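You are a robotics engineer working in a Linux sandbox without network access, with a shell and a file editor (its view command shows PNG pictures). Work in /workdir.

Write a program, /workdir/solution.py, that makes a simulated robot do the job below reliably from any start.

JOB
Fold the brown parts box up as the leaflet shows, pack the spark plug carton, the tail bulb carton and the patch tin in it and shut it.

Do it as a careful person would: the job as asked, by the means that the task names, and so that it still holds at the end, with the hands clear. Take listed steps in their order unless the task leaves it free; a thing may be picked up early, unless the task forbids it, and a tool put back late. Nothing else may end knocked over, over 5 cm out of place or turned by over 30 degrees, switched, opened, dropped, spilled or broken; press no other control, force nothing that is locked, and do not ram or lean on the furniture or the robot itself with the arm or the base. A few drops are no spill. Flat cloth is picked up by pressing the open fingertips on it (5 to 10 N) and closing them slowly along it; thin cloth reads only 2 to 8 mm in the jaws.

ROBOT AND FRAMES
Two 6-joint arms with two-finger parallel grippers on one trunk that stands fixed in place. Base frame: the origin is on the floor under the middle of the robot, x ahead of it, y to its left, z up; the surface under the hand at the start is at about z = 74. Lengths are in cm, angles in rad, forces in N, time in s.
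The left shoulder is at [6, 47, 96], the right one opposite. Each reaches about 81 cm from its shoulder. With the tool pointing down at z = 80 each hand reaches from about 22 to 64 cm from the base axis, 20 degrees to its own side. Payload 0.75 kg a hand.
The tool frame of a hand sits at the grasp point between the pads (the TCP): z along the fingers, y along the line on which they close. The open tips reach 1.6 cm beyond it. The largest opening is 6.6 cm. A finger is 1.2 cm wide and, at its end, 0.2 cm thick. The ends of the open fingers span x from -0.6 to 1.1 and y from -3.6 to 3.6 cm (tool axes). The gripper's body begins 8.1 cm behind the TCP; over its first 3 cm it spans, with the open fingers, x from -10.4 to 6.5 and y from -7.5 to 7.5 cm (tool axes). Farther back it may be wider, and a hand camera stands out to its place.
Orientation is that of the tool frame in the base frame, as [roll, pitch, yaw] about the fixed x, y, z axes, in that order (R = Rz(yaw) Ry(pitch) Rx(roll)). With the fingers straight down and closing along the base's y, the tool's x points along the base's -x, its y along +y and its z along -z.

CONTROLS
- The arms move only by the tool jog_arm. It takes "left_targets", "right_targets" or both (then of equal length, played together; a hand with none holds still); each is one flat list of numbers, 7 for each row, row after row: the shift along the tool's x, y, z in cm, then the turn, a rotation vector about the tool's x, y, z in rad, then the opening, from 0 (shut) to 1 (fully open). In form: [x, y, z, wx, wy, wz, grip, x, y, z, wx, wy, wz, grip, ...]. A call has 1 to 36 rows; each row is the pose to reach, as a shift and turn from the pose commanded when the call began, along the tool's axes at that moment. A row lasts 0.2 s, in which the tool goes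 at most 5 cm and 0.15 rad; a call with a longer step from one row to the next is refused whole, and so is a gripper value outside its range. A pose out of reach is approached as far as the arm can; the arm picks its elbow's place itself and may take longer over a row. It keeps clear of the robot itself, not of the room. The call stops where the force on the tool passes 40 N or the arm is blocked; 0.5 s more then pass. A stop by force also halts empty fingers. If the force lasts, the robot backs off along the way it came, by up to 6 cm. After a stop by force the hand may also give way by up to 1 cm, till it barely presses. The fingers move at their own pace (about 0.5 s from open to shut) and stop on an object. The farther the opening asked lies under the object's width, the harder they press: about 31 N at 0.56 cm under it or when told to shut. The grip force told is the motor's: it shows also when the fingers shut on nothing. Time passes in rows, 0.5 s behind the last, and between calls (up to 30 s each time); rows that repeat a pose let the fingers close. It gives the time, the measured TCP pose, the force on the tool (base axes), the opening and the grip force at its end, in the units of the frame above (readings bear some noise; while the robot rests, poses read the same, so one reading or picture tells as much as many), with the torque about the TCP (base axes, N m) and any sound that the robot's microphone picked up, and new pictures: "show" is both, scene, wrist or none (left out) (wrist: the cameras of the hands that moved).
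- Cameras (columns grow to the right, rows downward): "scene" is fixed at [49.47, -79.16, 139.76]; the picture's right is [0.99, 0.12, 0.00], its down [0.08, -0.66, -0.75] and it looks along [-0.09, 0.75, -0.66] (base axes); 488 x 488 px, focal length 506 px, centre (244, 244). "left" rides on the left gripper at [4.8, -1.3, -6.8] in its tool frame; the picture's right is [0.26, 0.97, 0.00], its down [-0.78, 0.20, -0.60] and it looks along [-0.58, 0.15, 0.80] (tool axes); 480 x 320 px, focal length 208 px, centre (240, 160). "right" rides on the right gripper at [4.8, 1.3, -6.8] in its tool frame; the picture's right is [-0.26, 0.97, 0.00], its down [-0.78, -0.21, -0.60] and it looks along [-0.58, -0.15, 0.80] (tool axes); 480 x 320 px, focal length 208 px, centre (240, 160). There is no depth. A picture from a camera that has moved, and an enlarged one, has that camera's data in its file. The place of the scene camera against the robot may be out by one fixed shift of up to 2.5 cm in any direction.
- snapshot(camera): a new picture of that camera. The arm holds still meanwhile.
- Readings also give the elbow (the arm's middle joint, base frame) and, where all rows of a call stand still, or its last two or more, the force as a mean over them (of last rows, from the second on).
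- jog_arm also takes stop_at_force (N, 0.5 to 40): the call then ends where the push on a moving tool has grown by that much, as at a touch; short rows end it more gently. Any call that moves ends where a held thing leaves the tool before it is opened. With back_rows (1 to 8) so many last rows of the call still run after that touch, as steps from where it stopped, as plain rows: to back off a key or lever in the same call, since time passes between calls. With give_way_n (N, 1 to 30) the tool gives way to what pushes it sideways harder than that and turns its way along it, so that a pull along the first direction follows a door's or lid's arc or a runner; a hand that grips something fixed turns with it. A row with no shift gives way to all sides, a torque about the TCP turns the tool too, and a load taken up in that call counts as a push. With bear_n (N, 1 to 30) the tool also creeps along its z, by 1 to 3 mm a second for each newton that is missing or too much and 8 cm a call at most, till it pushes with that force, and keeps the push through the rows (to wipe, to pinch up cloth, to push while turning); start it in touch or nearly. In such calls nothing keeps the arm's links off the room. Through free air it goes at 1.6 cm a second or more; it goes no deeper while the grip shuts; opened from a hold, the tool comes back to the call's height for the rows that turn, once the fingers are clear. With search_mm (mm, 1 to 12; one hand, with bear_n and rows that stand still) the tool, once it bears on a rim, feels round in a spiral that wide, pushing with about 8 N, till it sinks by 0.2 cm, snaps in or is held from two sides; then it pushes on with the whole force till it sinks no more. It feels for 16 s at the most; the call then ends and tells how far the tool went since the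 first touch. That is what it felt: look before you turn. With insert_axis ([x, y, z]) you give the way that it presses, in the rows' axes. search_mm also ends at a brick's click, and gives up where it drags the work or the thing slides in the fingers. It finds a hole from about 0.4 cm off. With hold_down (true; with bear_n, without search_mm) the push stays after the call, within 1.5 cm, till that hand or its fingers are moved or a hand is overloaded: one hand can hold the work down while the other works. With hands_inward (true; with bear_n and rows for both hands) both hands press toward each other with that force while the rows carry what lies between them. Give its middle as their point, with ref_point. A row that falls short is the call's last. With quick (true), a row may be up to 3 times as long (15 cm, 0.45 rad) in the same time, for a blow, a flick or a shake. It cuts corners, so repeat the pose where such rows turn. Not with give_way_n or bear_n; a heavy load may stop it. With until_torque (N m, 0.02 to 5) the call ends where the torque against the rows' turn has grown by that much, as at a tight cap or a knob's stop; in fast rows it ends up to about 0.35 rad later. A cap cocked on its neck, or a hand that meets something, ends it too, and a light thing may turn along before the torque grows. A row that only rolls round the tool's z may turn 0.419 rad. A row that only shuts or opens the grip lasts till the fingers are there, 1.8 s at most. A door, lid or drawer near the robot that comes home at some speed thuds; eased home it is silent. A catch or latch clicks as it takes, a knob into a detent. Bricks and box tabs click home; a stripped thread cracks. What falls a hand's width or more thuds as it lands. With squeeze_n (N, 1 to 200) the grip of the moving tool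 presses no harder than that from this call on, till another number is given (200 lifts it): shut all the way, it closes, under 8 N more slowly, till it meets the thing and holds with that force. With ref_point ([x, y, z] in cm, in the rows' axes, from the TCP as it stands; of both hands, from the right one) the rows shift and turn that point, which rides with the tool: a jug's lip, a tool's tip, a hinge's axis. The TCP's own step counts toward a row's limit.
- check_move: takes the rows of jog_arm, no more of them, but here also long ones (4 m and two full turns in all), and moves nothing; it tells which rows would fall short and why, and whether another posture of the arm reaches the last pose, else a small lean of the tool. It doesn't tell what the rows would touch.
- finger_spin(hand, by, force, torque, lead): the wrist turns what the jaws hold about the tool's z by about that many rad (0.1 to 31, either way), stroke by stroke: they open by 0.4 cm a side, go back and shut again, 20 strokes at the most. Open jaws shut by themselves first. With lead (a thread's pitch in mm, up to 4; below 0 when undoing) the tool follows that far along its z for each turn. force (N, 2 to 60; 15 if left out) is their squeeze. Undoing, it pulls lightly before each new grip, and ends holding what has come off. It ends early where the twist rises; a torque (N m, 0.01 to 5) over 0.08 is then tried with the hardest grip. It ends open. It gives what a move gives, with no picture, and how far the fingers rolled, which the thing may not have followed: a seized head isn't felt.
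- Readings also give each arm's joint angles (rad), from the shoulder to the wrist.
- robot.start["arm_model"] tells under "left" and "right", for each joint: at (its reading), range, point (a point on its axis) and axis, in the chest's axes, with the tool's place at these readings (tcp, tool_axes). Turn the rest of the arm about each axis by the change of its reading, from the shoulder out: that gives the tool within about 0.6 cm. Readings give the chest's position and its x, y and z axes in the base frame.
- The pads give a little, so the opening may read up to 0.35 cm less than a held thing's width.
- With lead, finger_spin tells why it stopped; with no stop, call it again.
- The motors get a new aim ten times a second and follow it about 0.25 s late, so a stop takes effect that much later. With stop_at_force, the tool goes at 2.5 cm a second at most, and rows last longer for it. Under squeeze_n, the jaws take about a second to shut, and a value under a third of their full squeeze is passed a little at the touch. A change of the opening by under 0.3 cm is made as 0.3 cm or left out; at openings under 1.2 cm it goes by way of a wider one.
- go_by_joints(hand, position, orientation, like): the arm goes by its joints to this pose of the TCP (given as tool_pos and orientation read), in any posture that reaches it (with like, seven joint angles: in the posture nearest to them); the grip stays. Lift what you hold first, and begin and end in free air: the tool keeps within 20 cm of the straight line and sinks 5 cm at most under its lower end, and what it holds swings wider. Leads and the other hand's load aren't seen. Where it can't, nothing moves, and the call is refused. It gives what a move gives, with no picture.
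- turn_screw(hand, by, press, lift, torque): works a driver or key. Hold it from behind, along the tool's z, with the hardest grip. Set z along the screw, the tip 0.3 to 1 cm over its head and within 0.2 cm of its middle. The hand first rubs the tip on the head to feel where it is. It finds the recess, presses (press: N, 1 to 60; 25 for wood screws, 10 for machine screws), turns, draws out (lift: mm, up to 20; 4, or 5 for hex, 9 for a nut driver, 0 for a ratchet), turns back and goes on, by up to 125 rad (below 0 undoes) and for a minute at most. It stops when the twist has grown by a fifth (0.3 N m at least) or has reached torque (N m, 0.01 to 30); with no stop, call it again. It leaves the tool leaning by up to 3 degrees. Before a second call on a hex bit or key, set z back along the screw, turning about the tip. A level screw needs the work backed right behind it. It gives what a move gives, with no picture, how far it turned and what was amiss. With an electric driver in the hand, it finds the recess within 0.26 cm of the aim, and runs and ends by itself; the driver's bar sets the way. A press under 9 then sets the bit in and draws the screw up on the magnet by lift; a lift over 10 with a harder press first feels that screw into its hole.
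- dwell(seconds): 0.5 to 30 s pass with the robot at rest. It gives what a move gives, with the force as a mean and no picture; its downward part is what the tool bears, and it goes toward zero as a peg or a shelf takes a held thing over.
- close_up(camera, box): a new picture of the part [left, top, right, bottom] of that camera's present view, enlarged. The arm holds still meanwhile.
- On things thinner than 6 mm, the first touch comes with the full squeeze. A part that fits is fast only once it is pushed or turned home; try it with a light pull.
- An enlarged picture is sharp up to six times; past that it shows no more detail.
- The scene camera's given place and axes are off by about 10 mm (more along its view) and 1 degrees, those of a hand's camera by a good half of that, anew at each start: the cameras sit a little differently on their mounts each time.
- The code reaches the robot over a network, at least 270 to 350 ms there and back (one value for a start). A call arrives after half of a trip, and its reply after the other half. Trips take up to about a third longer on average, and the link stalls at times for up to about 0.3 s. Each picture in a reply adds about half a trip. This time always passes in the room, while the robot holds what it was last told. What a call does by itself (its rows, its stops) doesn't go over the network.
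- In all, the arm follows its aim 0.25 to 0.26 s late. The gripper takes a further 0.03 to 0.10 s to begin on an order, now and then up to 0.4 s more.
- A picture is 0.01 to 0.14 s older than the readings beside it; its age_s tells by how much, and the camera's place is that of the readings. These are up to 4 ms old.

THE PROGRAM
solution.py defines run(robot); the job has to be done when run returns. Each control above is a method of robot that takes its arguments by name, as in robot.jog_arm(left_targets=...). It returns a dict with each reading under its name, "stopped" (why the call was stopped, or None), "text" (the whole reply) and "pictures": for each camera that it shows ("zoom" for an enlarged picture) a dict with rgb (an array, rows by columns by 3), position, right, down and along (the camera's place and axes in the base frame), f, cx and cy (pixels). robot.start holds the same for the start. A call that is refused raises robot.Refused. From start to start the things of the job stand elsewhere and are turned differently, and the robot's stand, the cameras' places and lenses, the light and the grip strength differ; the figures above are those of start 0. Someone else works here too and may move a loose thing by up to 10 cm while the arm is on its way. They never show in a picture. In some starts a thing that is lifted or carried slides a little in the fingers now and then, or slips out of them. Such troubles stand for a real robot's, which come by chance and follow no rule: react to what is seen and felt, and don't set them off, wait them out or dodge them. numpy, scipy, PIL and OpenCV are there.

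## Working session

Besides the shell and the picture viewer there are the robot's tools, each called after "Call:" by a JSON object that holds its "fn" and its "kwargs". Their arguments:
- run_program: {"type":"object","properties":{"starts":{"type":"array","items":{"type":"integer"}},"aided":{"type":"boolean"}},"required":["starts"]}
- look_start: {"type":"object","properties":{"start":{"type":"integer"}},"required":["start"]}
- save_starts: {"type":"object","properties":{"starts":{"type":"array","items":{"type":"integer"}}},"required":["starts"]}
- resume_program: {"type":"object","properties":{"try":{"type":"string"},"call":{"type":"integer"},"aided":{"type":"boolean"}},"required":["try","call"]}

Start 0 reads:
clock: 0.0
left_tool_pos: [36.01, 21.11, 102.32]
left_orientation: [3.133, -0.012, 3.14]
left_force: [-0.4, -0.6, -0.2]
left_ft_torque: [0.01, -0.03, 0.03]
left_width: 6.59
left_finger_force: 0.0
left_joint angles: [0.71, 0.14, 0.0, 1.518, 0.002, 1.499, 0.709]
left_elbow: [13.57, 40.4, 124.9]
right_tool_pos: [33.36, -11.27, 97.52]
right_orientation: [-3.128, -0.01, -3.136]
right_force: [0.0, 0.7, 0.6]
right_ft_torque: [-0.03, 0.01, -0.01]
right_width: 6.59
right_finger_force: 0.0
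right_joint angles: [0.918, 0.344, 0.0, 1.386, 0.0, 1.429, 0.911]
right_elbow: [15.51, -34.5, 122.21]
chest position: [-0.04, 0.0, 96.01]
chest axes: [[1.0, -0.0002, 0.0], [0.0002, 1.0, 0.0], [0.0, 0.0, 1.0]]
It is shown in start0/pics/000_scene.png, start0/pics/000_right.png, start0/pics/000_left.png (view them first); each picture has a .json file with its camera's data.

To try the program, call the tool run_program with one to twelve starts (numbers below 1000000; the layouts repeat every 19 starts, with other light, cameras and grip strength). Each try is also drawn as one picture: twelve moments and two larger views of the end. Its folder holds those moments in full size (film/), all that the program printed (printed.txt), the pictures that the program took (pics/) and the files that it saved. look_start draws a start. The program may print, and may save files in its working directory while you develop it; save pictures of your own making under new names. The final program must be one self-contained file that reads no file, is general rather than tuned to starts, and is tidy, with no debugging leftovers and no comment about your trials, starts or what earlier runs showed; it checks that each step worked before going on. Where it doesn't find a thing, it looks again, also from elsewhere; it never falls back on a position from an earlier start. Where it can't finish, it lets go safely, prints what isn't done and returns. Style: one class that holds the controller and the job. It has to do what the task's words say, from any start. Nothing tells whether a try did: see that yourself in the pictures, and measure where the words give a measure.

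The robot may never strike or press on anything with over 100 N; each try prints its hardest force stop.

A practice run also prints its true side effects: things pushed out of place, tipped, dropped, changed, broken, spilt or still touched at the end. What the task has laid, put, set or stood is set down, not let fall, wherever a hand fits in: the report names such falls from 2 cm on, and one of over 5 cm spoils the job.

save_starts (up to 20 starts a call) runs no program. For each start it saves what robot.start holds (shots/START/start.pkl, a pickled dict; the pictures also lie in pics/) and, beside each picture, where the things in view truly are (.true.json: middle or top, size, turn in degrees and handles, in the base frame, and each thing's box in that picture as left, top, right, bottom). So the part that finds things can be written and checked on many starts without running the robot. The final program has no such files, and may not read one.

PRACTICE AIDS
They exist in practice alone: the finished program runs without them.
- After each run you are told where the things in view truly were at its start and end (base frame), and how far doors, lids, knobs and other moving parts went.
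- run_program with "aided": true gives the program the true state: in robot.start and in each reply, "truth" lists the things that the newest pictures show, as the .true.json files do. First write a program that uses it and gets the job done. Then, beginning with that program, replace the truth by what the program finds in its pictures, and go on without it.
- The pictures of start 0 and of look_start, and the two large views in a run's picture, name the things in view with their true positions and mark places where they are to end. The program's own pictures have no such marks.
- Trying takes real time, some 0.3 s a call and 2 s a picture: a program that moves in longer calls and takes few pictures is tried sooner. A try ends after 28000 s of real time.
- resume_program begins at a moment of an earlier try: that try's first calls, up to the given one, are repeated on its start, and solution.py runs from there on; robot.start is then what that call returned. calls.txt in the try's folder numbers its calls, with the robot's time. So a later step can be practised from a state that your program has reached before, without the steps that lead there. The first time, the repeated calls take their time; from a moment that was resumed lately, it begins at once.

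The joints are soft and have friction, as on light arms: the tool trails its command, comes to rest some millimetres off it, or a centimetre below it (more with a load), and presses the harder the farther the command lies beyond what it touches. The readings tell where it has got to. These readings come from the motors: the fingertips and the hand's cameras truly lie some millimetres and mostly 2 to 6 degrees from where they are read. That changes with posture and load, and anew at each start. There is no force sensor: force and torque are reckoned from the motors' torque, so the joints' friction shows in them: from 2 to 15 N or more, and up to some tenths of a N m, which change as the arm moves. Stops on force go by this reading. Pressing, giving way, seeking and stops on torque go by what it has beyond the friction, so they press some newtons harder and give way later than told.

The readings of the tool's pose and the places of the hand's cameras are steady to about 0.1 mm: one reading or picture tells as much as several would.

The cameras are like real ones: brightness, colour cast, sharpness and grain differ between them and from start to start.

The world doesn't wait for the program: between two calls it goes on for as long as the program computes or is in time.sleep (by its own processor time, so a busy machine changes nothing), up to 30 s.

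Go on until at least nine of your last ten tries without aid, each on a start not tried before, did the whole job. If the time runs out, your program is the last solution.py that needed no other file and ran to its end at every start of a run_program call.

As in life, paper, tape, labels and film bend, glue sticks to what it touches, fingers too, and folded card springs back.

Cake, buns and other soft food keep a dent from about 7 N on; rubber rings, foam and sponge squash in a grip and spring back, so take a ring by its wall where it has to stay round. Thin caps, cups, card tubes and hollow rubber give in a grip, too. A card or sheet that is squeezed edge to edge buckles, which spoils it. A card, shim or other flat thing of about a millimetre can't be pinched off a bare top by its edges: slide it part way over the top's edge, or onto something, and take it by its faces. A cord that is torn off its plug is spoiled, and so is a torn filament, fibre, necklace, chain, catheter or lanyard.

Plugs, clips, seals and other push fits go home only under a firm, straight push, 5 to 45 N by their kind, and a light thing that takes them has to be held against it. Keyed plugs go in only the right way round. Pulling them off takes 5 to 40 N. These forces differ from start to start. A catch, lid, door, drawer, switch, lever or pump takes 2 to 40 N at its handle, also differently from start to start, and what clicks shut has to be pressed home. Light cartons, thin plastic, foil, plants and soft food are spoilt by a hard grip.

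```bash
cd /workdir; ls -laR . | head -50; cat start0/pics/*.json; nproc; free -g; python3 -V
```

```text
.:
total 16
drwxr-xr-x  4 agent agent 4096 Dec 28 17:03 .
drwxr-xr-x 22 root  root  4096 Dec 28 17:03 ..
drwxr-xr-x  2 agent agent 4096 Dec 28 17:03 pics
drwxr-xr-x  3 agent agent 4096 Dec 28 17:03 start0

./pics:
total 8
drwxr-xr-x 2 agent agent 4096 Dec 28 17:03 .
drwxr-xr-x 4 agent agent 4096 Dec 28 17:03 ..

./start0:
total 12
drwxr-xr-x 3 agent agent 4096 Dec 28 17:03 .
drwxr-xr-x 4 agent agent 4096 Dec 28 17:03 ..
drwxr-xr-x 2 agent agent 4096 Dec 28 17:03 pics

./start0/pics:
total 776
drwxr-xr-x 2 agent agent   4096 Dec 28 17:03 .
drwxr-xr-x 3 agent agent   4096 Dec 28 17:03 ..
-rw-r--r-- 1 agent agent    194 Jan  1  1970 000_left.json
-rw-r--r-- 1 agent agent 206525 Jan  1  1970 000_left.png
-rw-r--r-- 1 agent agent    196 Jan  1  1970 000_right.json
-rw-r--r-- 1 agent agent 201794 Jan  1  1970 000_right.png
-rw-r--r-- 1 agent agent    196 Jan  1  1970 000_scene.json
-rw-r--r-- 1 agent agent 358155 Jan  1  1970 000_scene.png
{"position": [31.3, 19.83, 109.05], "right": [-0.254, 0.9671, 0.0115], "down": [0.7831, 0.1986, 0.5893], "along": [0.5676, 0.1587, -0.8079], "f": 208.4, "cx": 240.0, "cy": 160.0, "age_s": 0.034}{"position": [28.6, -9.97, 104.28], "right": [0.2514, 0.9677, -0.0159], "down": [0.7823, -0.1935, 0.592], "along": [0.5698, -0.1613, -0.8057], "f": 208.4, "cx": 240.0, "cy": 160.0, "age_s": 0.023}{"position": [49.47, -79.16, 139.76], "right": [0.9932, 0.1166, 0.0], "down": [0.0769, -0.6552, -0.7515], "along": [-0.0876, 0.7464, -0.6597], "f": 506.3, "cx": 244.0, "cy": 244.0, "age_s": 0.048}2
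               total        used        free      shared  buff/cache   available
Mem:               3           0           3           0           0           3
Swap:              0           0           0
Python 3.13.15
```

View /workdir/start0/pics/000_scene.png

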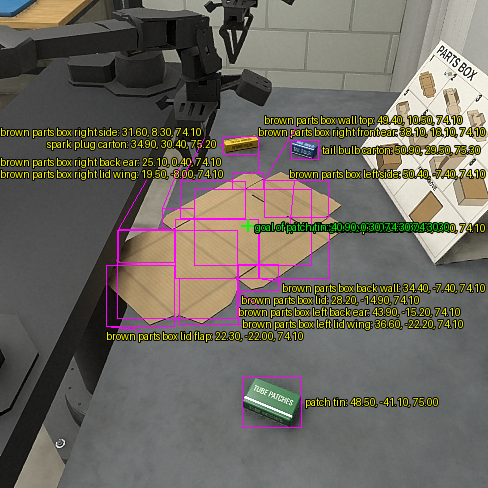

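View /workdir/start0/pics/000_right.png

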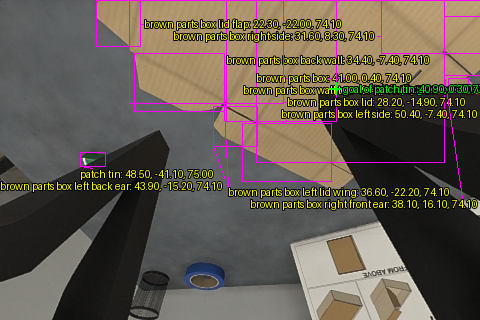

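View /workdir/start0/pics/000_left.png

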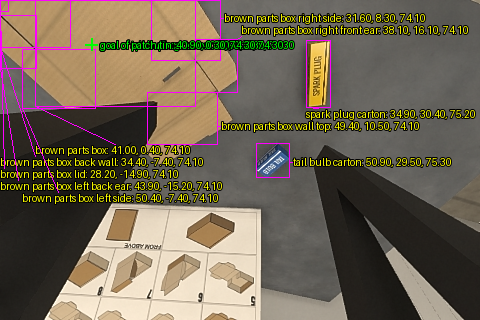

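Call:
{"fn": "save_starts", "kwargs": {"starts": [0,1,2,3,4,5,6,7,8,9,10,11,12,13,14,15,16,17,18]}}

```text
shots/0: start.pkl, pics/000_scene.true.json, pics/000_right.true.json, pics/000_left.true.json
shots/1: start.pkl, pics/000_scene.true.json, pics/000_right.true.json, pics/000_left.true.json
shots/2: start.pkl, pics/000_scene.true.json, pics/000_right.true.json, pics/000_left.true.json
shots/3: start.pkl, pics/000_scene.true.json, pics/000_right.true.json, pics/000_left.true.json
shots/4: start.pkl, pics/000_scene.true.json, pics/000_right.true.json, pics/000_left.true.json
shots/5: start.pkl, pics/000_scene.true.json, pics/000_right.true.json, pics/000_left.true.json
shots/6: start.pkl, pics/000_scene.true.json, pics/000_right.true.json, pics/000_left.true.json
shots/7: start.pkl, pics/000_scene.true.json, pics/000_right.true.json, pics/000_left.true.json
shots/8: start.pkl, pics/000_scene.true.json, pics/000_right.true.json, pics/000_left.true.json
shots/9: start.pkl, pics/000_scene.true.json, pics/000_right.true.json, pics/000_left.true.json
shots/10: start.pkl, pics/000_scene.true.json, pics/000_right.true.json, pics/000_left.true.json
shots/11: start.pkl, pics/000_scene.true.json, pics/000_right.true.json, pics/000_left.true.json
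shots/12: start.pkl, pics/000_scene.true.json, pics/000_right.true.json, pics/000_left.true.json
shots/13: start.pkl, pics/000_scene.true.json, pics/000_right.true.json, pics/000_left.true.json
shots/14: start.pkl, pics/000_scene.true.json, pics/000_right.true.json, pics/000_left.true.json
shots/15: start.pkl, pics/000_scene.true.json, pics/000_right.true.json, pics/000_left.true.json
shots/16: start.pkl, pics/000_scene.true.json, pics/000_right.true.json, pics/000_left.true.json
shots/17: start.pkl, pics/000_scene.true.json, pics/000_right.true.json, pics/000_left.true.json
shots/18: start.pkl, pics/000_scene.true.json, pics/000_right.true.json, pics/000_left.true.json
```

```bash
cd /workdir; ls shots/0/pics; cat shots/0/pics/000_scene.true.json; echo; python3 -c "
import pickle
s=pickle.load(open('shots/0/start.pkl','rb'))
for k,v in s.items():
    if k=='pictures':
        for c,p in v.items(): print(c,{a:(b if a!='rgb' else b.shape) for a,b in p.items()})
    else: print(k,':',v)
"
```

```text
000_left.json
000_left.png
000_left.true.json
000_right.json
000_right.png
000_right.true.json
000_scene.json
000_scene.png
000_scene.true.json
{"time_s": 0.0, "things": [{"name": "brown parts box", "centre": [41.0, 0.4, 74.1], "size": [19.3, 15.3, 0.3], "yaw": 140.0, "tilt": 0, "foot_top_z": [74.0, 74.3], "box": [194, 189, 311, 265]}, {"name": "spark plug carton", "centre": [34.9, 30.4, 75.2], "size": [8.5, 2.4, 2.4], "yaw": -156.0, "tilt": 0, "foot_top_z": [74.0, 76.4], "box": [223, 136, 258, 154]}, {"name": "brown parts box inside", "top": [40.9, 0.3, 74.3], "size": [16.6, 11.6], "yaw": 140.0}, {"name": "tail bulb carton", "centre": [50.9, 29.5, 75.3], "size": [5.8, 2.8, 2.6], "yaw": -24.0, "tilt": 0, "foot_top_z": [74.0, 76.6], "box": [291, 140, 318, 159]}, {"name": "patch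 tin", "centre": [48.5, -41.1, 75.0], "size": [7.5, 4.6, 2.0], "yaw": -18.0, "tilt": 0, "foot_top_z": [74.0, 76.0], "box": [242, 377, 301, 427]}, {"name": "brown parts box back wall", "centre": [34.4, -7.4, 74.1], "moves": "turns", "axis": [-0.77, 0.64, 0.0], "pivot": [36.1, -5.4, 74.1], "now": -0.0, "shut_open": [90.0, 0.0], "box": [175, 219, 258, 278]}, {"name": "brown parts box lid", "centre": [28.2, -14.9, 74.1], "moves": "turns", "axis": [-0.77, 0.64, 0.0], "pivot": [32.8, -9.4, 74.1], "now": -0.0, "shut_open": [90.0, 0.0], "box": [117, 230, 237, 318]}, {"name": "brown parts box left back ear", "centre": [43.9, -15.2, 74.1], "handles": [[41.7, -16.2, 74.1]], "moves": "turns", "axis": [-0.77, 0.64, 0.0], "pivot": [45.7, -13.0, 74.1], "now": 0.0, "shut_open": [90.0, 0.0], "box": [238, 264, 278, 290]}, {"name": "brown parts box left lid wing", "centre": [36.6, -22.2, 74.1], "handles": [[37.0, -24.2, 74.1]], "moves": "turns", "axis": [-0.64, -0.77, 0.0], "pivot": [35.3, -20.8, 74.1], "now": 0.0, "shut_open": [90.0, 0.0], "box": [179, 278, 238, 324]}, {"name": "brown parts box right lid wing", "centre": [19.5, -8.0, 74.1], "handles": [[17.5, -7.9, 74.1]], "moves": "turns", "axis": [0.64, 0.77, 0.0], "pivot": [21.2, -9.0, 74.1], "now": 0.0, "shut_open": [90.0, 0.0], "box": [118, 229, 174, 262]}, {"name": "brown parts box right back ear", "centre": [25.1, 0.4, 74.1], "handles": [[24.0, -1.5, 74.1]], "moves": "turns", "axis": [-0.77, 0.64, 0.0], "pivot": [26.9, 2.7, 74.1], "now": 0.0, "shut_open": [90.0, 0.0], "box": [162, 208, 194, 230]}, {"name": "brown parts box lid flap", "centre": [22.3, -22.0, 74.1], "handles": [[21.4, -23.1, 74.1]], "moves": "turns", "axis": [-0.77, 0.64, 0.0], "pivot": [23.7, -20.4, 74.1], "now": 0.0, "shut_open": [90.0, 0.0], "box": [106, 265, 174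, 326]}, {"name": "brown parts box right front ear", "centre": [38.1, 16.1, 74.1], "handles": [[39.9, 17.6, 74.1]], "moves": "turns", "axis": [0.77, -0.64, 0.0], "pivot": [36.2, 13.9, 74.1], "now": -0.0, "shut_open": [90.0, 0.0], "box": [232, 173, 263, 189]}, {"name": "brown parts box left side", "centre": [50.4, -7.4, 74.1], "moves": "turns", "axis": [-0.64, -0.77, 0.0], "pivot": [48.4, -5.7, 74.1], "now": 0.0, "shut_open": [90.0, 0.0], "box": [259, 229, 329, 278]}, {"name": "brown parts box right side", "centre": [31.6, 8.3, 74.1], "moves": "turns", "axis": [0.64, 0.77, 0.0], "pivot": [33.6, 6.6, 74.1], "now": 0.0, "shut_open": [90.0, 0.0], "box": [180, 181, 245, 218]}, {"name": "brown parts box wall top", "centre": [49.4, 10.5, 74.1], "moves": "turns", "axis": [0.77, -0.64, 0.0], "pivot": [49.1, 10.3, 74.1], "now": -0.0, "shut_open": [90.0, 0.0], "box": [264, 180, 328, 217]}]}
stopped : None
text : clock: 0.0
left_tool_pos: [36.01, 21.11, 102.32]
left_orientation: [3.133, -0.012, 3.14]
left_force: [-0.4, -0.6, -0.2]
left_ft_torque: [0.01, -0.03, 0.03]
left_width: 6.59
left_finger_force: 0.0
left_joint angles: [0.71, 0.14, 0.0, 1.518, 0.002, 1.499, 0.709]
left_elbow: [13.57, 40.4, 124.9]
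right_tool_pos: [33.36, -11.27, 97.52]
right_orientation: [-3.128, -0.01, -3.136]
right_force: [0.0, 0.7, 0.6]
right_ft_torque: [-0.03, 0.01, -0.01]
right_width: 6.59
right_finger_force: 0.0
right_joint angles: [0.918, 0.344, 0.0, 1.386, 0.0, 1.429, 0.911]
right_elbow: [15.51, -34.5, 122.21]
chest position: [-0.04, 0.0, 96.01]
chest axes: [[1.0, -0.0002, 0.0], [0.0002, 1.0, 0.0], [0.0, 0.0, 1.0]]
clock : 0.0
left_tool_pos : [36.01, 21.11, 102.32]
left_orientation : [3.133, -0.012, 3.14]
left_force : [-0.4, -0.6, -0.2]
left_ft_torque : [0.01, -0.03, 0.03]
left_width : 6.59
left_finger_force : 0.0
left_joint angles : [0.71, 0.14, 0.0, 1.518, 0.002, 1.499, 0.709]
left_elbow : [13.57, 40.4, 124.9]
right_tool_pos : [33.36, -11.27, 97.52]
right_orientation : [-3.128, -0.01, -3.136]
right_force : [0.0, 0.7, 0.6]
right_ft_torque : [-0.03, 0.01, -0.01]
right_width : 6.59
right_finger_force : 0.0
right_joint angles : [0.918, 0.344, 0.0, 1.386, 0.0, 1.429, 0.911]
right_elbow : [15.51, -34.5, 122.21]
chest position : [-0.04, 0.0, 96.01]
chest axes : [[1.0, -0.0002, 0.0], [0.0002, 1.0, 0.0], [0.0, 0.0, 1.0]]
scene {'position': array([ 49.47, -79.16, 139.76]), 'right': array([0.9932, 0.1166, 0.    ]), 'down': array([ 0.0769, -0.6552, -0.7515]), 'along': array([-0.0876,  0.7464, -0.6597]), 'f': 506.3, 'cx': 244.0, 'cy': 244.0, 'age_s': 0.048, 'rgb': (488, 488, 3)}
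right {'position': array([ 28.6 ,  -9.97, 104.28]), 'right': array([ 0.2514,  0.9677, -0.0159]), 'down': array([ 0.7823, -0.1935,  0.592 ]), 'along': array([ 0.5698, -0.1613, -0.8057]), 'f': 208.4, 'cx': 240.0, 'cy': 160.0, 'age_s': 0.023, 'rgb': (320, 480, 3)}
left {'position': array([ 31.3 ,  19.83, 109.05]), 'right': array([-0.254 ,  0.9671,  0.0115]), 'down': array([0.7831, 0.1986, 0.5893]), 'along': array([ 0.5676,  0.1587, -0.8079]), 'f': 208.4, 'cx': 240.0, 'cy': 160.0, 'age_s': 0.034, 'rgb': (320, 480, 3)}
arm_model : {'left': {'at': [0.71122, 0.13945, 0.0, 1.51791, 0.00122, 1.49994, 0.70843], 'range': [[-3.05433, 3.05433], [-1.81514, 1.22173], [0.0, 0.0], [0.03491, 3.10669], [-3.05433, 3.05433], [-1.8326, 2.19911], [-3.05433, 3.05433]], 'point': [[6.0, 47.0, -4.8], [6.0, 47.0, 0.0], [6.0, 47.0, 0.0], [13.63, 40.43, 28.88], [28.72, 27.42, 27.15], [36.27, 20.92, 26.29], [36.14, 21.02, 15.82]], 'axis': [[0.0, 0.0, -1.0], [0.6527, 0.7576, 0.0], [0.0, 0.0, 0.0], [0.6527, 0.7576, 0.0], [-0.7548, 0.6503, 0.0864], [0.6526, 0.7577, -0.0013], [0.0127, -0.0093, 0.9999]], 'slides': [False, False, False, False, False, False, False], 'tcp': [36.02, 21.1, 6.32], 'tool_axes': [[-0.9999, 0.0018, 0.0119], [0.0019, 1.0, 0.0092], [-0.0119, 0.0092, -0.9999]]}, 'right': {'at': [0.91735, 0.34383, 0.0, 1.38579, 0.0, 1.42908, 0.91176], 'range': [[-3.05433, 3.05433], [-1.81514, 1.22173], [0.0, 0.0], [0.03491, 3.10669], [-3.05433, 3.05433], [-1.8326, 2.19911], [-3.05433, 3.05433]], 'point': [[6.0, -47.0, -4.81], [6.0, -47.0, 0.0], [6.0, -47.0, 0.0], [15.56, -34.52, 26.24], [27.56, -18.84, 23.07], [33.56, -11.0, 21.49], [33.45, -11.14, 11.02]], 'axis': [[0.0, 0.0, 1.0], [-0.794, 0.6079, 0.0], [0.0, 0.0, 0.0], [-0.794, 0.6079, 0.0], [0.6003, 0.784, -0.1582], [-0.794, 0.6079, 0.0001], [-0.0105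, -0.0136, -0.9999]], 'slides': [False, False, False, False, False, False, False], 'tcp': [33.36, -11.27, 1.52], 'tool_axes': [[-0.9999, -0.0048, 0.0098], [-0.0049, 0.9999, -0.0136], [-0.0097, -0.0136, -0.9999]]}}
```

```bash
cd /workdir; python3 -c "
from PIL import Image
ims=[Image.open(f'shots/{i}/pics/000_scene.png') for i in range(19)]
for k in range(0,19,12):
    W=Image.new('RGB',(488*4,488*3))
    for j,im in enumerate(ims[k:k+12]): W.paste(im,((j%4)*488,(j//4)*488))
    W.save(f'pics/all{k}.png')
"
```

```text
(no output)
```

View /workdir/pics/all0.png

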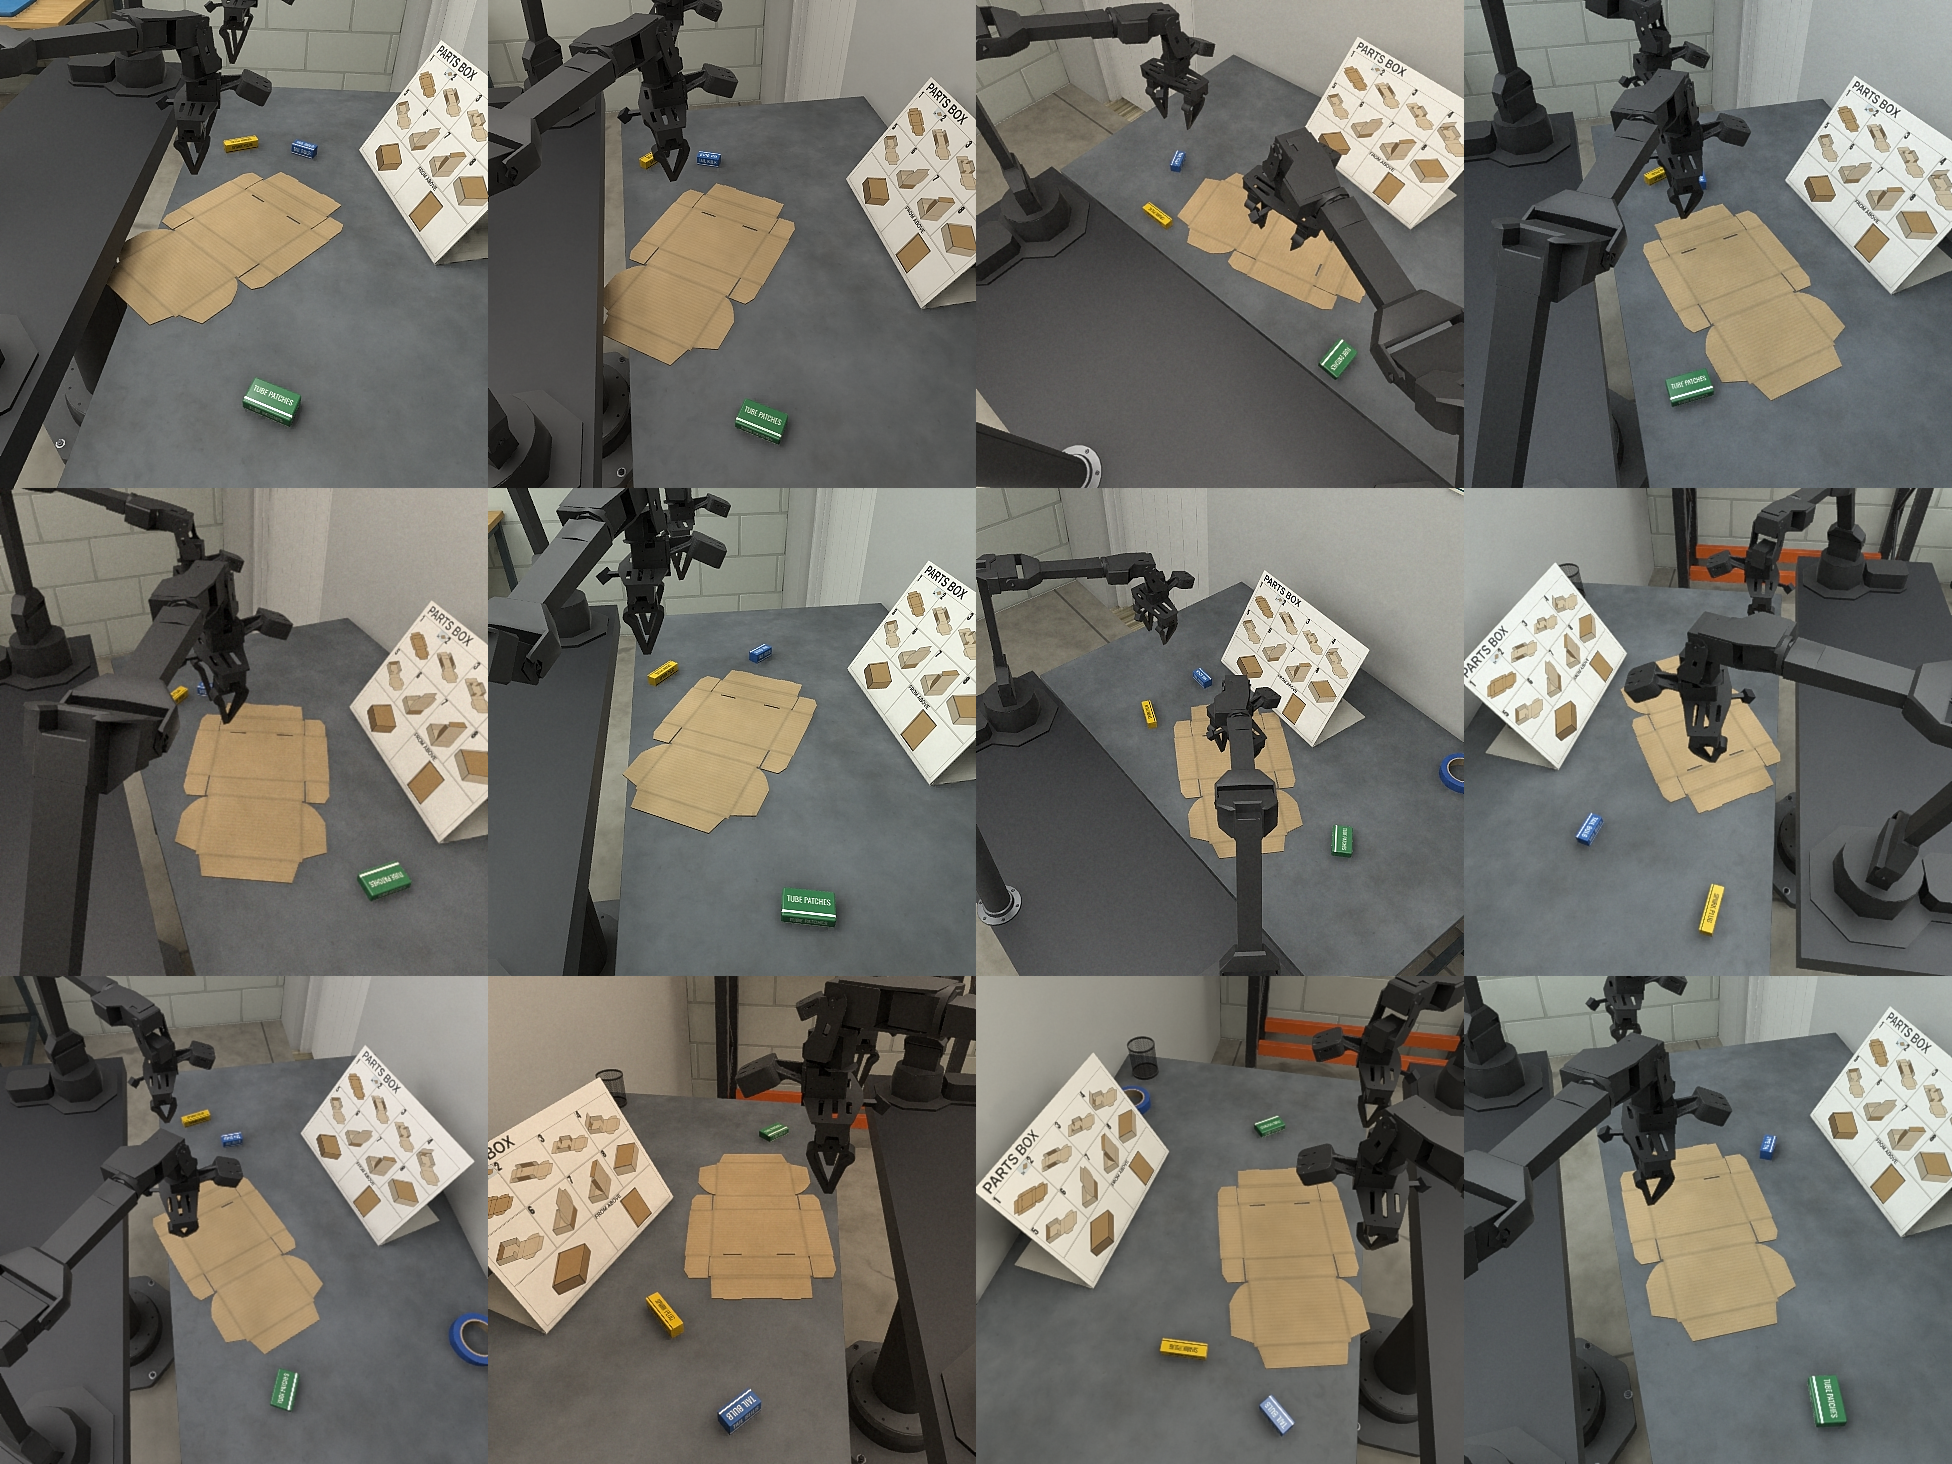

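View /workdir/pics/all12.png

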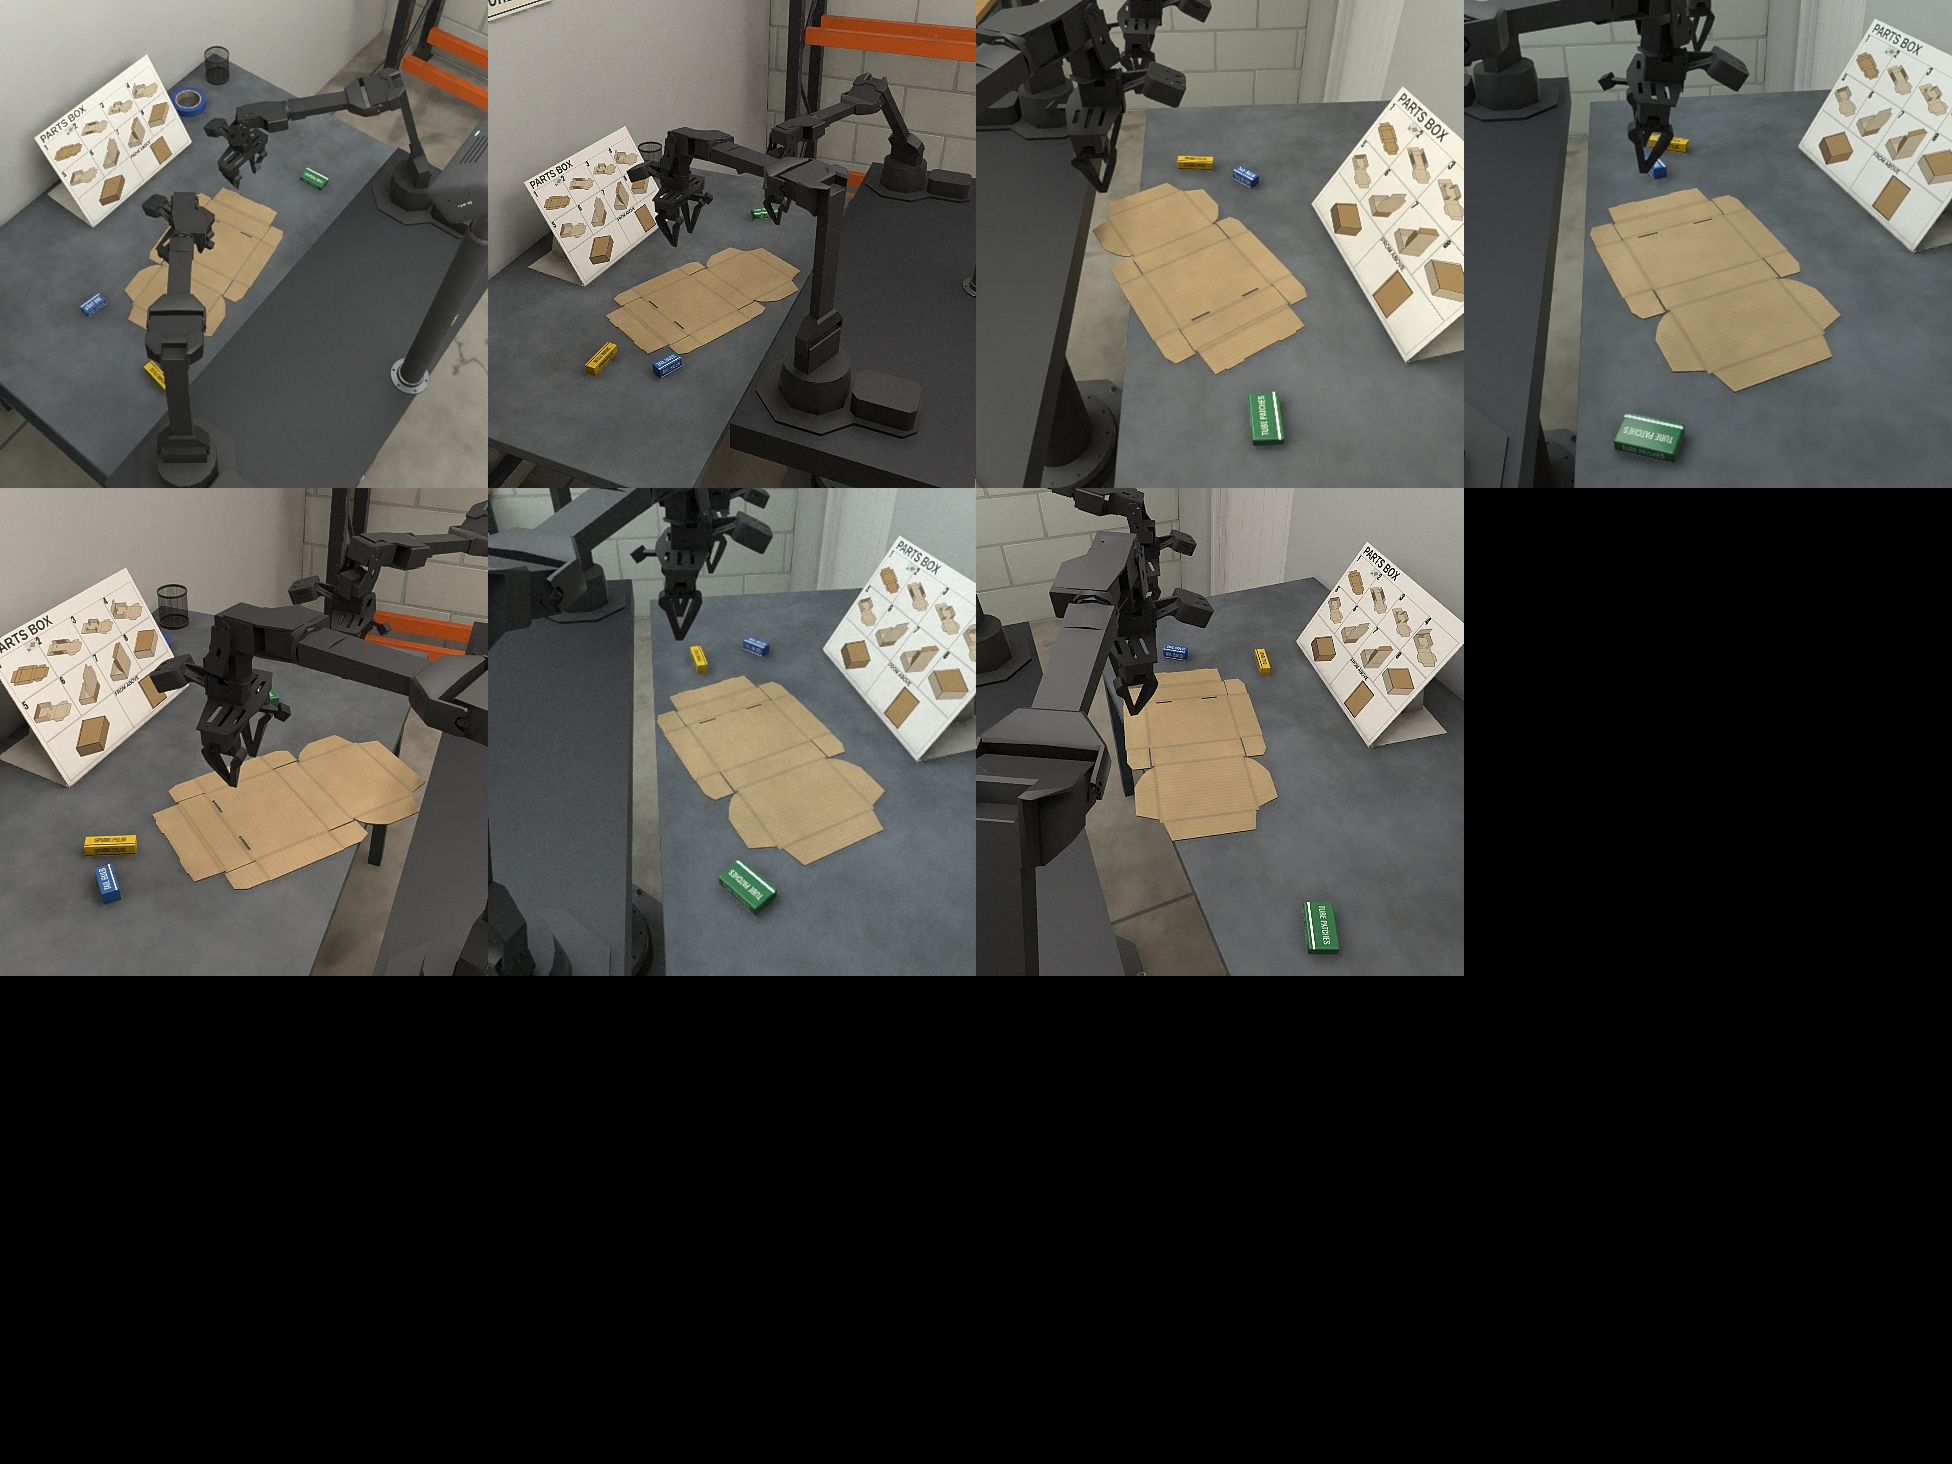

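```bash
cd /workdir; cat > solution.py <<'E'
def run(robot):
    r=robot.close_up(camera="scene", box=[230,70,410,270])
    print(r['text'])
    r=robot.close_up(camera="scene", box=[255,85,345,175])
    r=robot.close_up(camera="scene", box=[305,110,395,200])
    r=robot.close_up(camera="scene", box=[240,140,330,230])
    r=robot.close_up(camera="scene", box=[290,160,380,250])
    r=robot.close_up(camera="left", box=[0,0,480,320])
    print(r['text'])
E
python3 -c "
import json
for i in range(19):
    t=json.load(open(f'shots/{i}/pics/000_scene.true.json'))['things']
    d={x['name']:x for x in t}
    c=json.load(open(f'shots/{i}/pics/000_scene.json'))
    b=d.get('brown parts box')
    print(i,b['centre'],b['size'],b['yaw'],d.get('brown parts box inside',{}).get('size'),'|',[(d[n]['centre'],d[n]['yaw'],d[n]['size']) if n in d else None for n in ['spark plug carton','tail bulb carton','patch tin']],c['position'],c['f'])
"
```

```text
0 [41.0, 0.4, 74.1] [19.3, 15.3, 0.3] 140.0 [16.6, 11.6] | [([34.9, 30.4, 75.2], -156.0, [8.5, 2.4, 2.4]), ([50.9, 29.5, 75.3], -24.0, [5.8, 2.8, 2.6]), ([48.5, -41.1, 75.0], -18.0, [7.5, 4.6, 2.0])] [49.47, -79.16, 139.76] 506.3
1 [41.2, -0.1, 74.1] [19.3, 15.3, 0.3] 144.0 [16.6, 11.6] | [([30.3, 32.7, 75.2], -140.0, [8.5, 2.4, 2.4]), ([44.2, 29.4, 75.3], 157.0, [5.8, 2.8, 2.6]), ([42.1, -42.8, 75.0], -33.0, [7.5, 4.6, 2.0])] [31.05, -78.93, 149.15] 486.5
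2 [46.4, 1.6, 74.1] [19.3, 15.3, 0.3] 13.0 [16.6, 11.6] | [([28.2, 33.7, 75.2], 90.0, [8.5, 2.4, 2.4]), ([45.5, 43.5, 75.3], -152.0, [5.8, 2.8, 2.6]), ([27.2, -21.5, 75.0], 177.0, [7.5, 4.6, 2.0])] [-8.43, -20.26, 157.86] 398.7
3 [45.1, 3.0, 74.1] [19.3, 15.3, 0.3] -168.0 [16.6, 11.6] | [([37.4, 37.3, 75.2], -154.0, [8.5, 2.4, 2.4]), ([46.9, 32.5, 75.3], -95.0, [5.8, 2.8, 2.6]), ([31.0, -23.9, 75.0], 3.0, [7.5, 4.6, 2.0])] [22.45, -62.11, 147.91] 464.7
4 [46.8, 9.3, 74.1] [19.3, 15.3, 0.3] 155.0 [16.6, 11.6] | [([33.9, 34.6, 75.2], 39.0, [8.5, 2.4, 2.4]), ([43.3, 35.3, 75.3], -34.0, [5.8, 2.8, 2.6]), ([54.6, -27.5, 75.0], -180.0, [7.5, 4.6, 2.0])] [17.68, -62.9, 143.46] 475.5
5 [44.8, 17.2, 74.1] [19.3, 15.3, 0.3] 150.0 [16.6, 11.6] | [([29.0, 36.6, 75.2], -131.0, [8.5, 2.4, 2.4]), ([54.2, 43.1, 75.3], -140.0, [5.8, 2.8, 2.6]), ([48.5, -29.6, 75.0], -14.0, [7.5, 4.6, 2.0])] [31.73, -68.38, 137.16] 482.2
6 [47.3, 9.0, 74.1] [19.3, 15.3, 0.3] 149.0 [16.6, 11.6] | [([37.5, 33.4, 75.2], 68.0, [8.5, 2.4, 2.4]), ([57.8, 36.1, 75.3], 88.0, [5.8, 2.8, 2.6]), ([50.1, -28.6, 75.0], -137.0, [7.5, 4.6, 2.0])] [-28.43, -81.29, 207.52] 670.4
7 [39.2, 11.3, 74.1] [19.3, 15.3, 0.3] -149.0 [16.6, 11.6] | [([32.6, 51.9, 75.2], 81.0, [8.5, 2.4, 2.4]), ([59.4, 38.6, 75.3], 76.0, [5.8, 2.8, 2.6]), ([42.4, -25.3, 75.0], -12.0, [7.5, 4.6, 2.0])] [27.57, 79.17, 157.98] 460.1
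8 [41.2, -2.1, 74.1] [19.3, 15.3, 0.3] -157.0 [16.6, 11.6] | [([38.1, 38.7, 75.2], 15.0, [8.5, 2.4, 2.4]), ([47.7, 28.5, 75.3], -175.0, [5.8, 2.8, 2.6]), ([49.1, -41.9, 75.0], 65.0, [7.5, 4.6, 2.0])] [36.57, -55.94, 165.75] 415.9
9 [43.6, 6.5, 74.1] [19.3, 15.3, 0.3] -172.0 [16.6, 11.6] | [([57.2, 31.6, 75.2], 135.0, [8.5, 2.4, 2.4]), ([42.2, 47.0, 75.3], 47.0, [5.8, 2.8, 2.6]), ([43.3, -35.9, 75.0], -130.0, [7.5, 4.6, 2.0])] [38.9, 81.21, 137.27] 462.0
10 [44.5, -3.0, 74.1] [19.3, 15.3, 0.3] 15.0 [16.6, 11.6] | [([59.0, 29.3, 75.2], 5.0, [8.5, 2.4, 2.4]), ([40.6, 37.1, 75.3], -39.0, [5.8, 2.8, 2.6]), ([52.8, -35.8, 75.0], 39.0, [7.5, 4.6, 2.0])] [43.45, 56.65, 155.41] 429.6
11 [44.5, 6.3, 74.1] [19.3, 15.3, 0.3] 180.0 [16.6, 11.6] | [([37.9, 43.3, 75.2], -113.0, [8.5, 2.4, 2.4]), ([64.9, 19.1, 75.3], 61.0, [5.8, 2.8, 2.6]), ([54.6, -40.4, 75.0], -101.0, [7.5, 4.6, 2.0])] [28.66, -67.12, 153.94] 511.0
12 [41.5, -5.8, 74.1] [19.3, 15.3, 0.3] 8.0 [16.6, 11.6] | [([27.4, 33.5, 75.2], -8.0, [8.5, 2.4, 2.4]), ([54.2, 29.2, 75.3], 81.0, [5.8, 2.8, 2.6]), ([33.5, -41.6, 75.0], 3.0, [7.5, 4.6, 2.0])] [-27.87, 72.13, 227.06] 670.4
13 [45.4, 19.5, 74.1] [19.3, 15.3, 0.3] 152.0 [16.6, 11.6] | [([53.9, 46.3, 75.2], 87.0, [8.5, 2.4, 2.4]), ([39.6, 42.8, 75.3], -116.0, [5.8, 2.8, 2.6]), ([43.4, -30.0, 75.0], -143.0, [7.5, 4.6, 2.0])] [-14.03, 139.27, 171.7] 670.4
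14 [40.9, -0.2, 74.1] [19.3, 15.3, 0.3] 28.0 [16.6, 11.6] | [([39.9, 37.3, 75.2], -7.0, [8.5, 2.4, 2.4]), ([51.5, 30.6, 75.3], -46.0, [5.8, 2.8, 2.6]), ([48.3, -29.0, 75.0], 89.0, [7.5, 4.6, 2.0])] [39.67, -61.86, 143.57] 489.3
15 [39.9, 0.5, 74.1] [19.3, 15.3, 0.3] -163.0 [16.6, 11.6] | [([39.3, 38.8, 75.2], 155.0, [8.5, 2.4, 2.4]), ([35.6, 28.6, 75.3], 108.0, [5.8, 2.8, 2.6]), ([30.5, -37.9, 75.0], 158.0, [7.5, 4.6, 2.0])] [30.82, -85.74, 136.72] 628.4
16 [44.5, 13.0, 74.1] [19.3, 15.3, 0.3] 140.0 [16.6, 11.6] | [([65.5, 31.8, 75.2], -155.0, [8.5, 2.4, 2.4]), ([61.4, 39.3, 75.3], -46.0, [5.8, 2.8, 2.6]), ([58.2, -23.3, 75.0], 128.0, [7.5, 4.6, 2.0])] [12.66, 97.75, 156.46] 670.4
17 [39.6, 4.1, 74.1] [19.3, 15.3, 0.3] -160.0 [16.6, 11.6] | [([32.5, 31.2, 75.2], 96.0, [8.5, 2.4, 2.4]), ([46.8, 35.1, 75.3], -47.0, [5.8, 2.8, 2.6]), ([33.7, -30.9, 75.0], 126.0, [7.5, 4.6, 2.0])] [24.41, -71.98, 138.28] 521.5
18 [45.6, 20.7, 74.1] [19.3, 15.3, 0.3] 167.0 [16.6, 11.6] | [([69.8, 33.7, 75.2], -106.0, [8.5, 2.4, 2.4]), ([50.7, 45.6, 75.3], -37.0, [5.8, 2.8, 2.6]), ([47.0, -32.1, 75.0], -114.0, [7.5, 4.6, 2.0])] [16.51, -56.57, 148.63] 497.6
```

Call:
{"fn": "run_program", "kwargs": {"starts": [6]}}

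```text
start 6: the program ran to its end; ended at 3 s after 6 calls; force stops 0; side effects: none; picture: runs/002_start6/film.png
truly, at the start (base frame, cm): brown parts box middle [47.3, 9.0, 74.1], turned 149.0 degrees; spark plug carton middle [37.5, 33.4, 75.2], turned 68.0 degrees; brown parts box inside top [47.2, 8.8, 74.3], turned 149.0 degrees; tail bulb carton middle [57.8, 36.1, 75.3], turned 88.0 degrees; patch tin middle [50.1, -28.6, 75.0], turned -137.0 degrees; brown parts box lid middle [37.2, -8.2, 74.1], turned to 0.0 degrees (shut 90.0, open 0.0); brown parts box right lid wing middle [27.4, -2.8, 74.1], turned to 0.0 degrees (shut 90.0, open 0.0); brown parts box lid flap middle [32.5, -16.2, 74.1], turned to 0.0 degrees (shut 90.0, open 0.0); brown parts box back wall middle [42.1, 0.2, 74.1], turned to -0.0 degrees (shut 90.0, open 0.0); brown parts box right back ear middle [31.6, 6.4, 74.1], turned to 0.0 degrees (shut 90.0, open 0.0); brown parts box left lid wing middle [46.6, -14.1, 74.1], turned to 0.0 degrees (shut 90.0, open 0.0); brown parts box right front ear middle [42.0, 24.0, 74.1], turned to -0.0 degrees (shut 90.0, open 0.0); brown parts box left back ear middle [52.7, -6.0, 74.1], turned to 0.0 degrees (shut 90.0, open 0.0); brown parts box right side middle [36.8, 15.2, 74.1], turned to 0.0 degrees (shut 90.0, open 0.0); brown parts box inner wall middle [55.4, 22.7, 74.1], turned to -0.0 degrees (shut 90.0, open 0.0); brown parts box wall top middle [54.0, 20.3, 74.1], turned to -0.0 degrees (shut 90.0, open 0.0)
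truly, at the end (base frame, cm): brown parts box middle [47.3, 9.0, 74.1], turned 149.0 degrees; spark plug carton middle [37.5, 33.4, 75.2], turned 68.0 degrees; brown parts box inside top [47.2, 8.8, 74.3], turned 149.0 degrees; tail bulb carton middle [57.8, 36.1, 75.3], turned 88.0 degrees; patch tin middle [50.1, -28.6, 75.0], turned -137.0 degrees; brown parts box lid middle [37.2, -8.2, 74.1], turned to 0.0 degrees (shut 90.0, open 0.0); brown parts box right lid wing middle [27.4, -2.8, 74.1], turned to 0.0 degrees (shut 90.0, open 0.0); brown parts box lid flap middle [32.5, -16.2, 74.1], turned to 0.0 degrees (shut 90.0, open 0.0); brown parts box back wall middle [42.1, 0.2, 74.1], turned to -0.0 degrees (shut 90.0, open 0.0); brown parts box right back ear middle [31.6, 6.4, 74.1], turned to 0.0 degrees (shut 90.0, open 0.0); brown parts box left lid wing middle [46.6, -14.1, 74.1], turned to 0.0 degrees (shut 90.0, open 0.0); brown parts box right front ear middle [42.0, 24.0, 74.1], turned to -0.0 degrees (shut 90.0, open 0.0); brown parts box left back ear middle [52.7, -6.0, 74.1], turned to 0.0 degrees (shut 90.0, open 0.0); brown parts box right side middle [36.8, 15.2, 74.1], turned to 0.0 degrees (shut 90.0, open 0.0); brown parts box inner wall middle [55.4, 22.7, 74.1], turned to -0.0 degrees (shut 90.0, open 0.0); brown parts box wall top middle [54.0, 20.3, 74.1], turned to -0.0 degrees (shut 90.0, open 0.0)
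truly, parts that move: brown parts box lid turns from 90 (shut) to 0 (open) degrees: 0 at the start, 0 to 0 on the way, 0 at the end; brown parts box right lid wing turns from 90 (shut) to 0 (open) degrees: 0 at the start, 0 to 0 on the way, 0 at the end; brown parts box lid flap turns from 90 (shut) to 0 (open) degrees: 0 at the start, 0 to 0 on the way, 0 at the end; brown parts box back wall turns from 90 (shut) to 0 (open) degrees: -0 at the start, -0 to -0 on the way, -0 at the end; brown parts box right back ear turns from 90 (shut) to 0 (open) degrees: 0 at the start, 0 to 0 on the way, 0 at the end; brown parts box left lid wing turns from 90 (shut) to 0 (open) degrees: 0 at the start, 0 to 0 on the way, 0 at the end; brown parts box right front ear turns from 90 (shut) to 0 (open) degrees: -0 at the start, -0 to -0 on the way, -0 at the end; brown parts box left back ear turns from 90 (shut) to 0 (open) degrees: 0 at the start, 0 to 0 on the way, 0 at the end
2.44 times; it has an f, cx and cy of its own
1.00 times; it has an f, cx and cy of its own
```

```bash
cd /workdir; ls -R runs/002_start6; cat runs/002_start6/calls.txt runs/002_start6/printed.txt; python3 -c "
from PIL import Image; import glob
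fs=sorted(glob.glob('runs/002_start6/pics/*zoom*.png'))
print([(f,Image.open(f).size) for f in fs])
W=Image.new('RGB',(488*3,488*2))
for j,f in enumerate(fs[:6]): W.paste(Image.open(f),((j%3)*488,(j//3)*488))
W.save('pics/a.png')
"
```

```text
runs/002_start6:
calls.txt
film
film.png
pics
printed.txt
solution.py

runs/002_start6/film:
00_0s.png
01_0s.png
02_0s.png
03_0s.png
04_0s.png
05_0s.png
06_3s.png
07_3s.png
08_3s.png
09_3s.png
10_3s.png
11_3s.png

runs/002_start6/pics:
000_left.json
000_left.png
000_right.json
000_right.png
000_scene.json
000_scene.png
001_zoom.json
001_zoom.png
002_zoom.json
002_zoom.png
003_zoom.json
003_zoom.png
004_zoom.json
004_zoom.png
005_zoom.json
005_zoom.png
006_zoom.json
006_zoom.png
1 0.2 s close_up
2 0.7 s close_up
3 1.2 s close_up
4 1.7 s close_up
5 2.2 s close_up
6 2.7 s close_up
2.44 times; it has an f, cx and cy of its own
1.00 times; it has an f, cx and cy of its own
[('runs/002_start6/pics/001_zoom.png', (488, 488)), ('runs/002_start6/pics/002_zoom.png', (488, 488)), ('runs/002_start6/pics/003_zoom.png', (488, 488)), ('runs/002_start6/pics/004_zoom.png', (488, 488)), ('runs/002_start6/pics/005_zoom.png', (488, 488)), ('runs/002_start6/pics/006_zoom.png', (480, 320))]
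```

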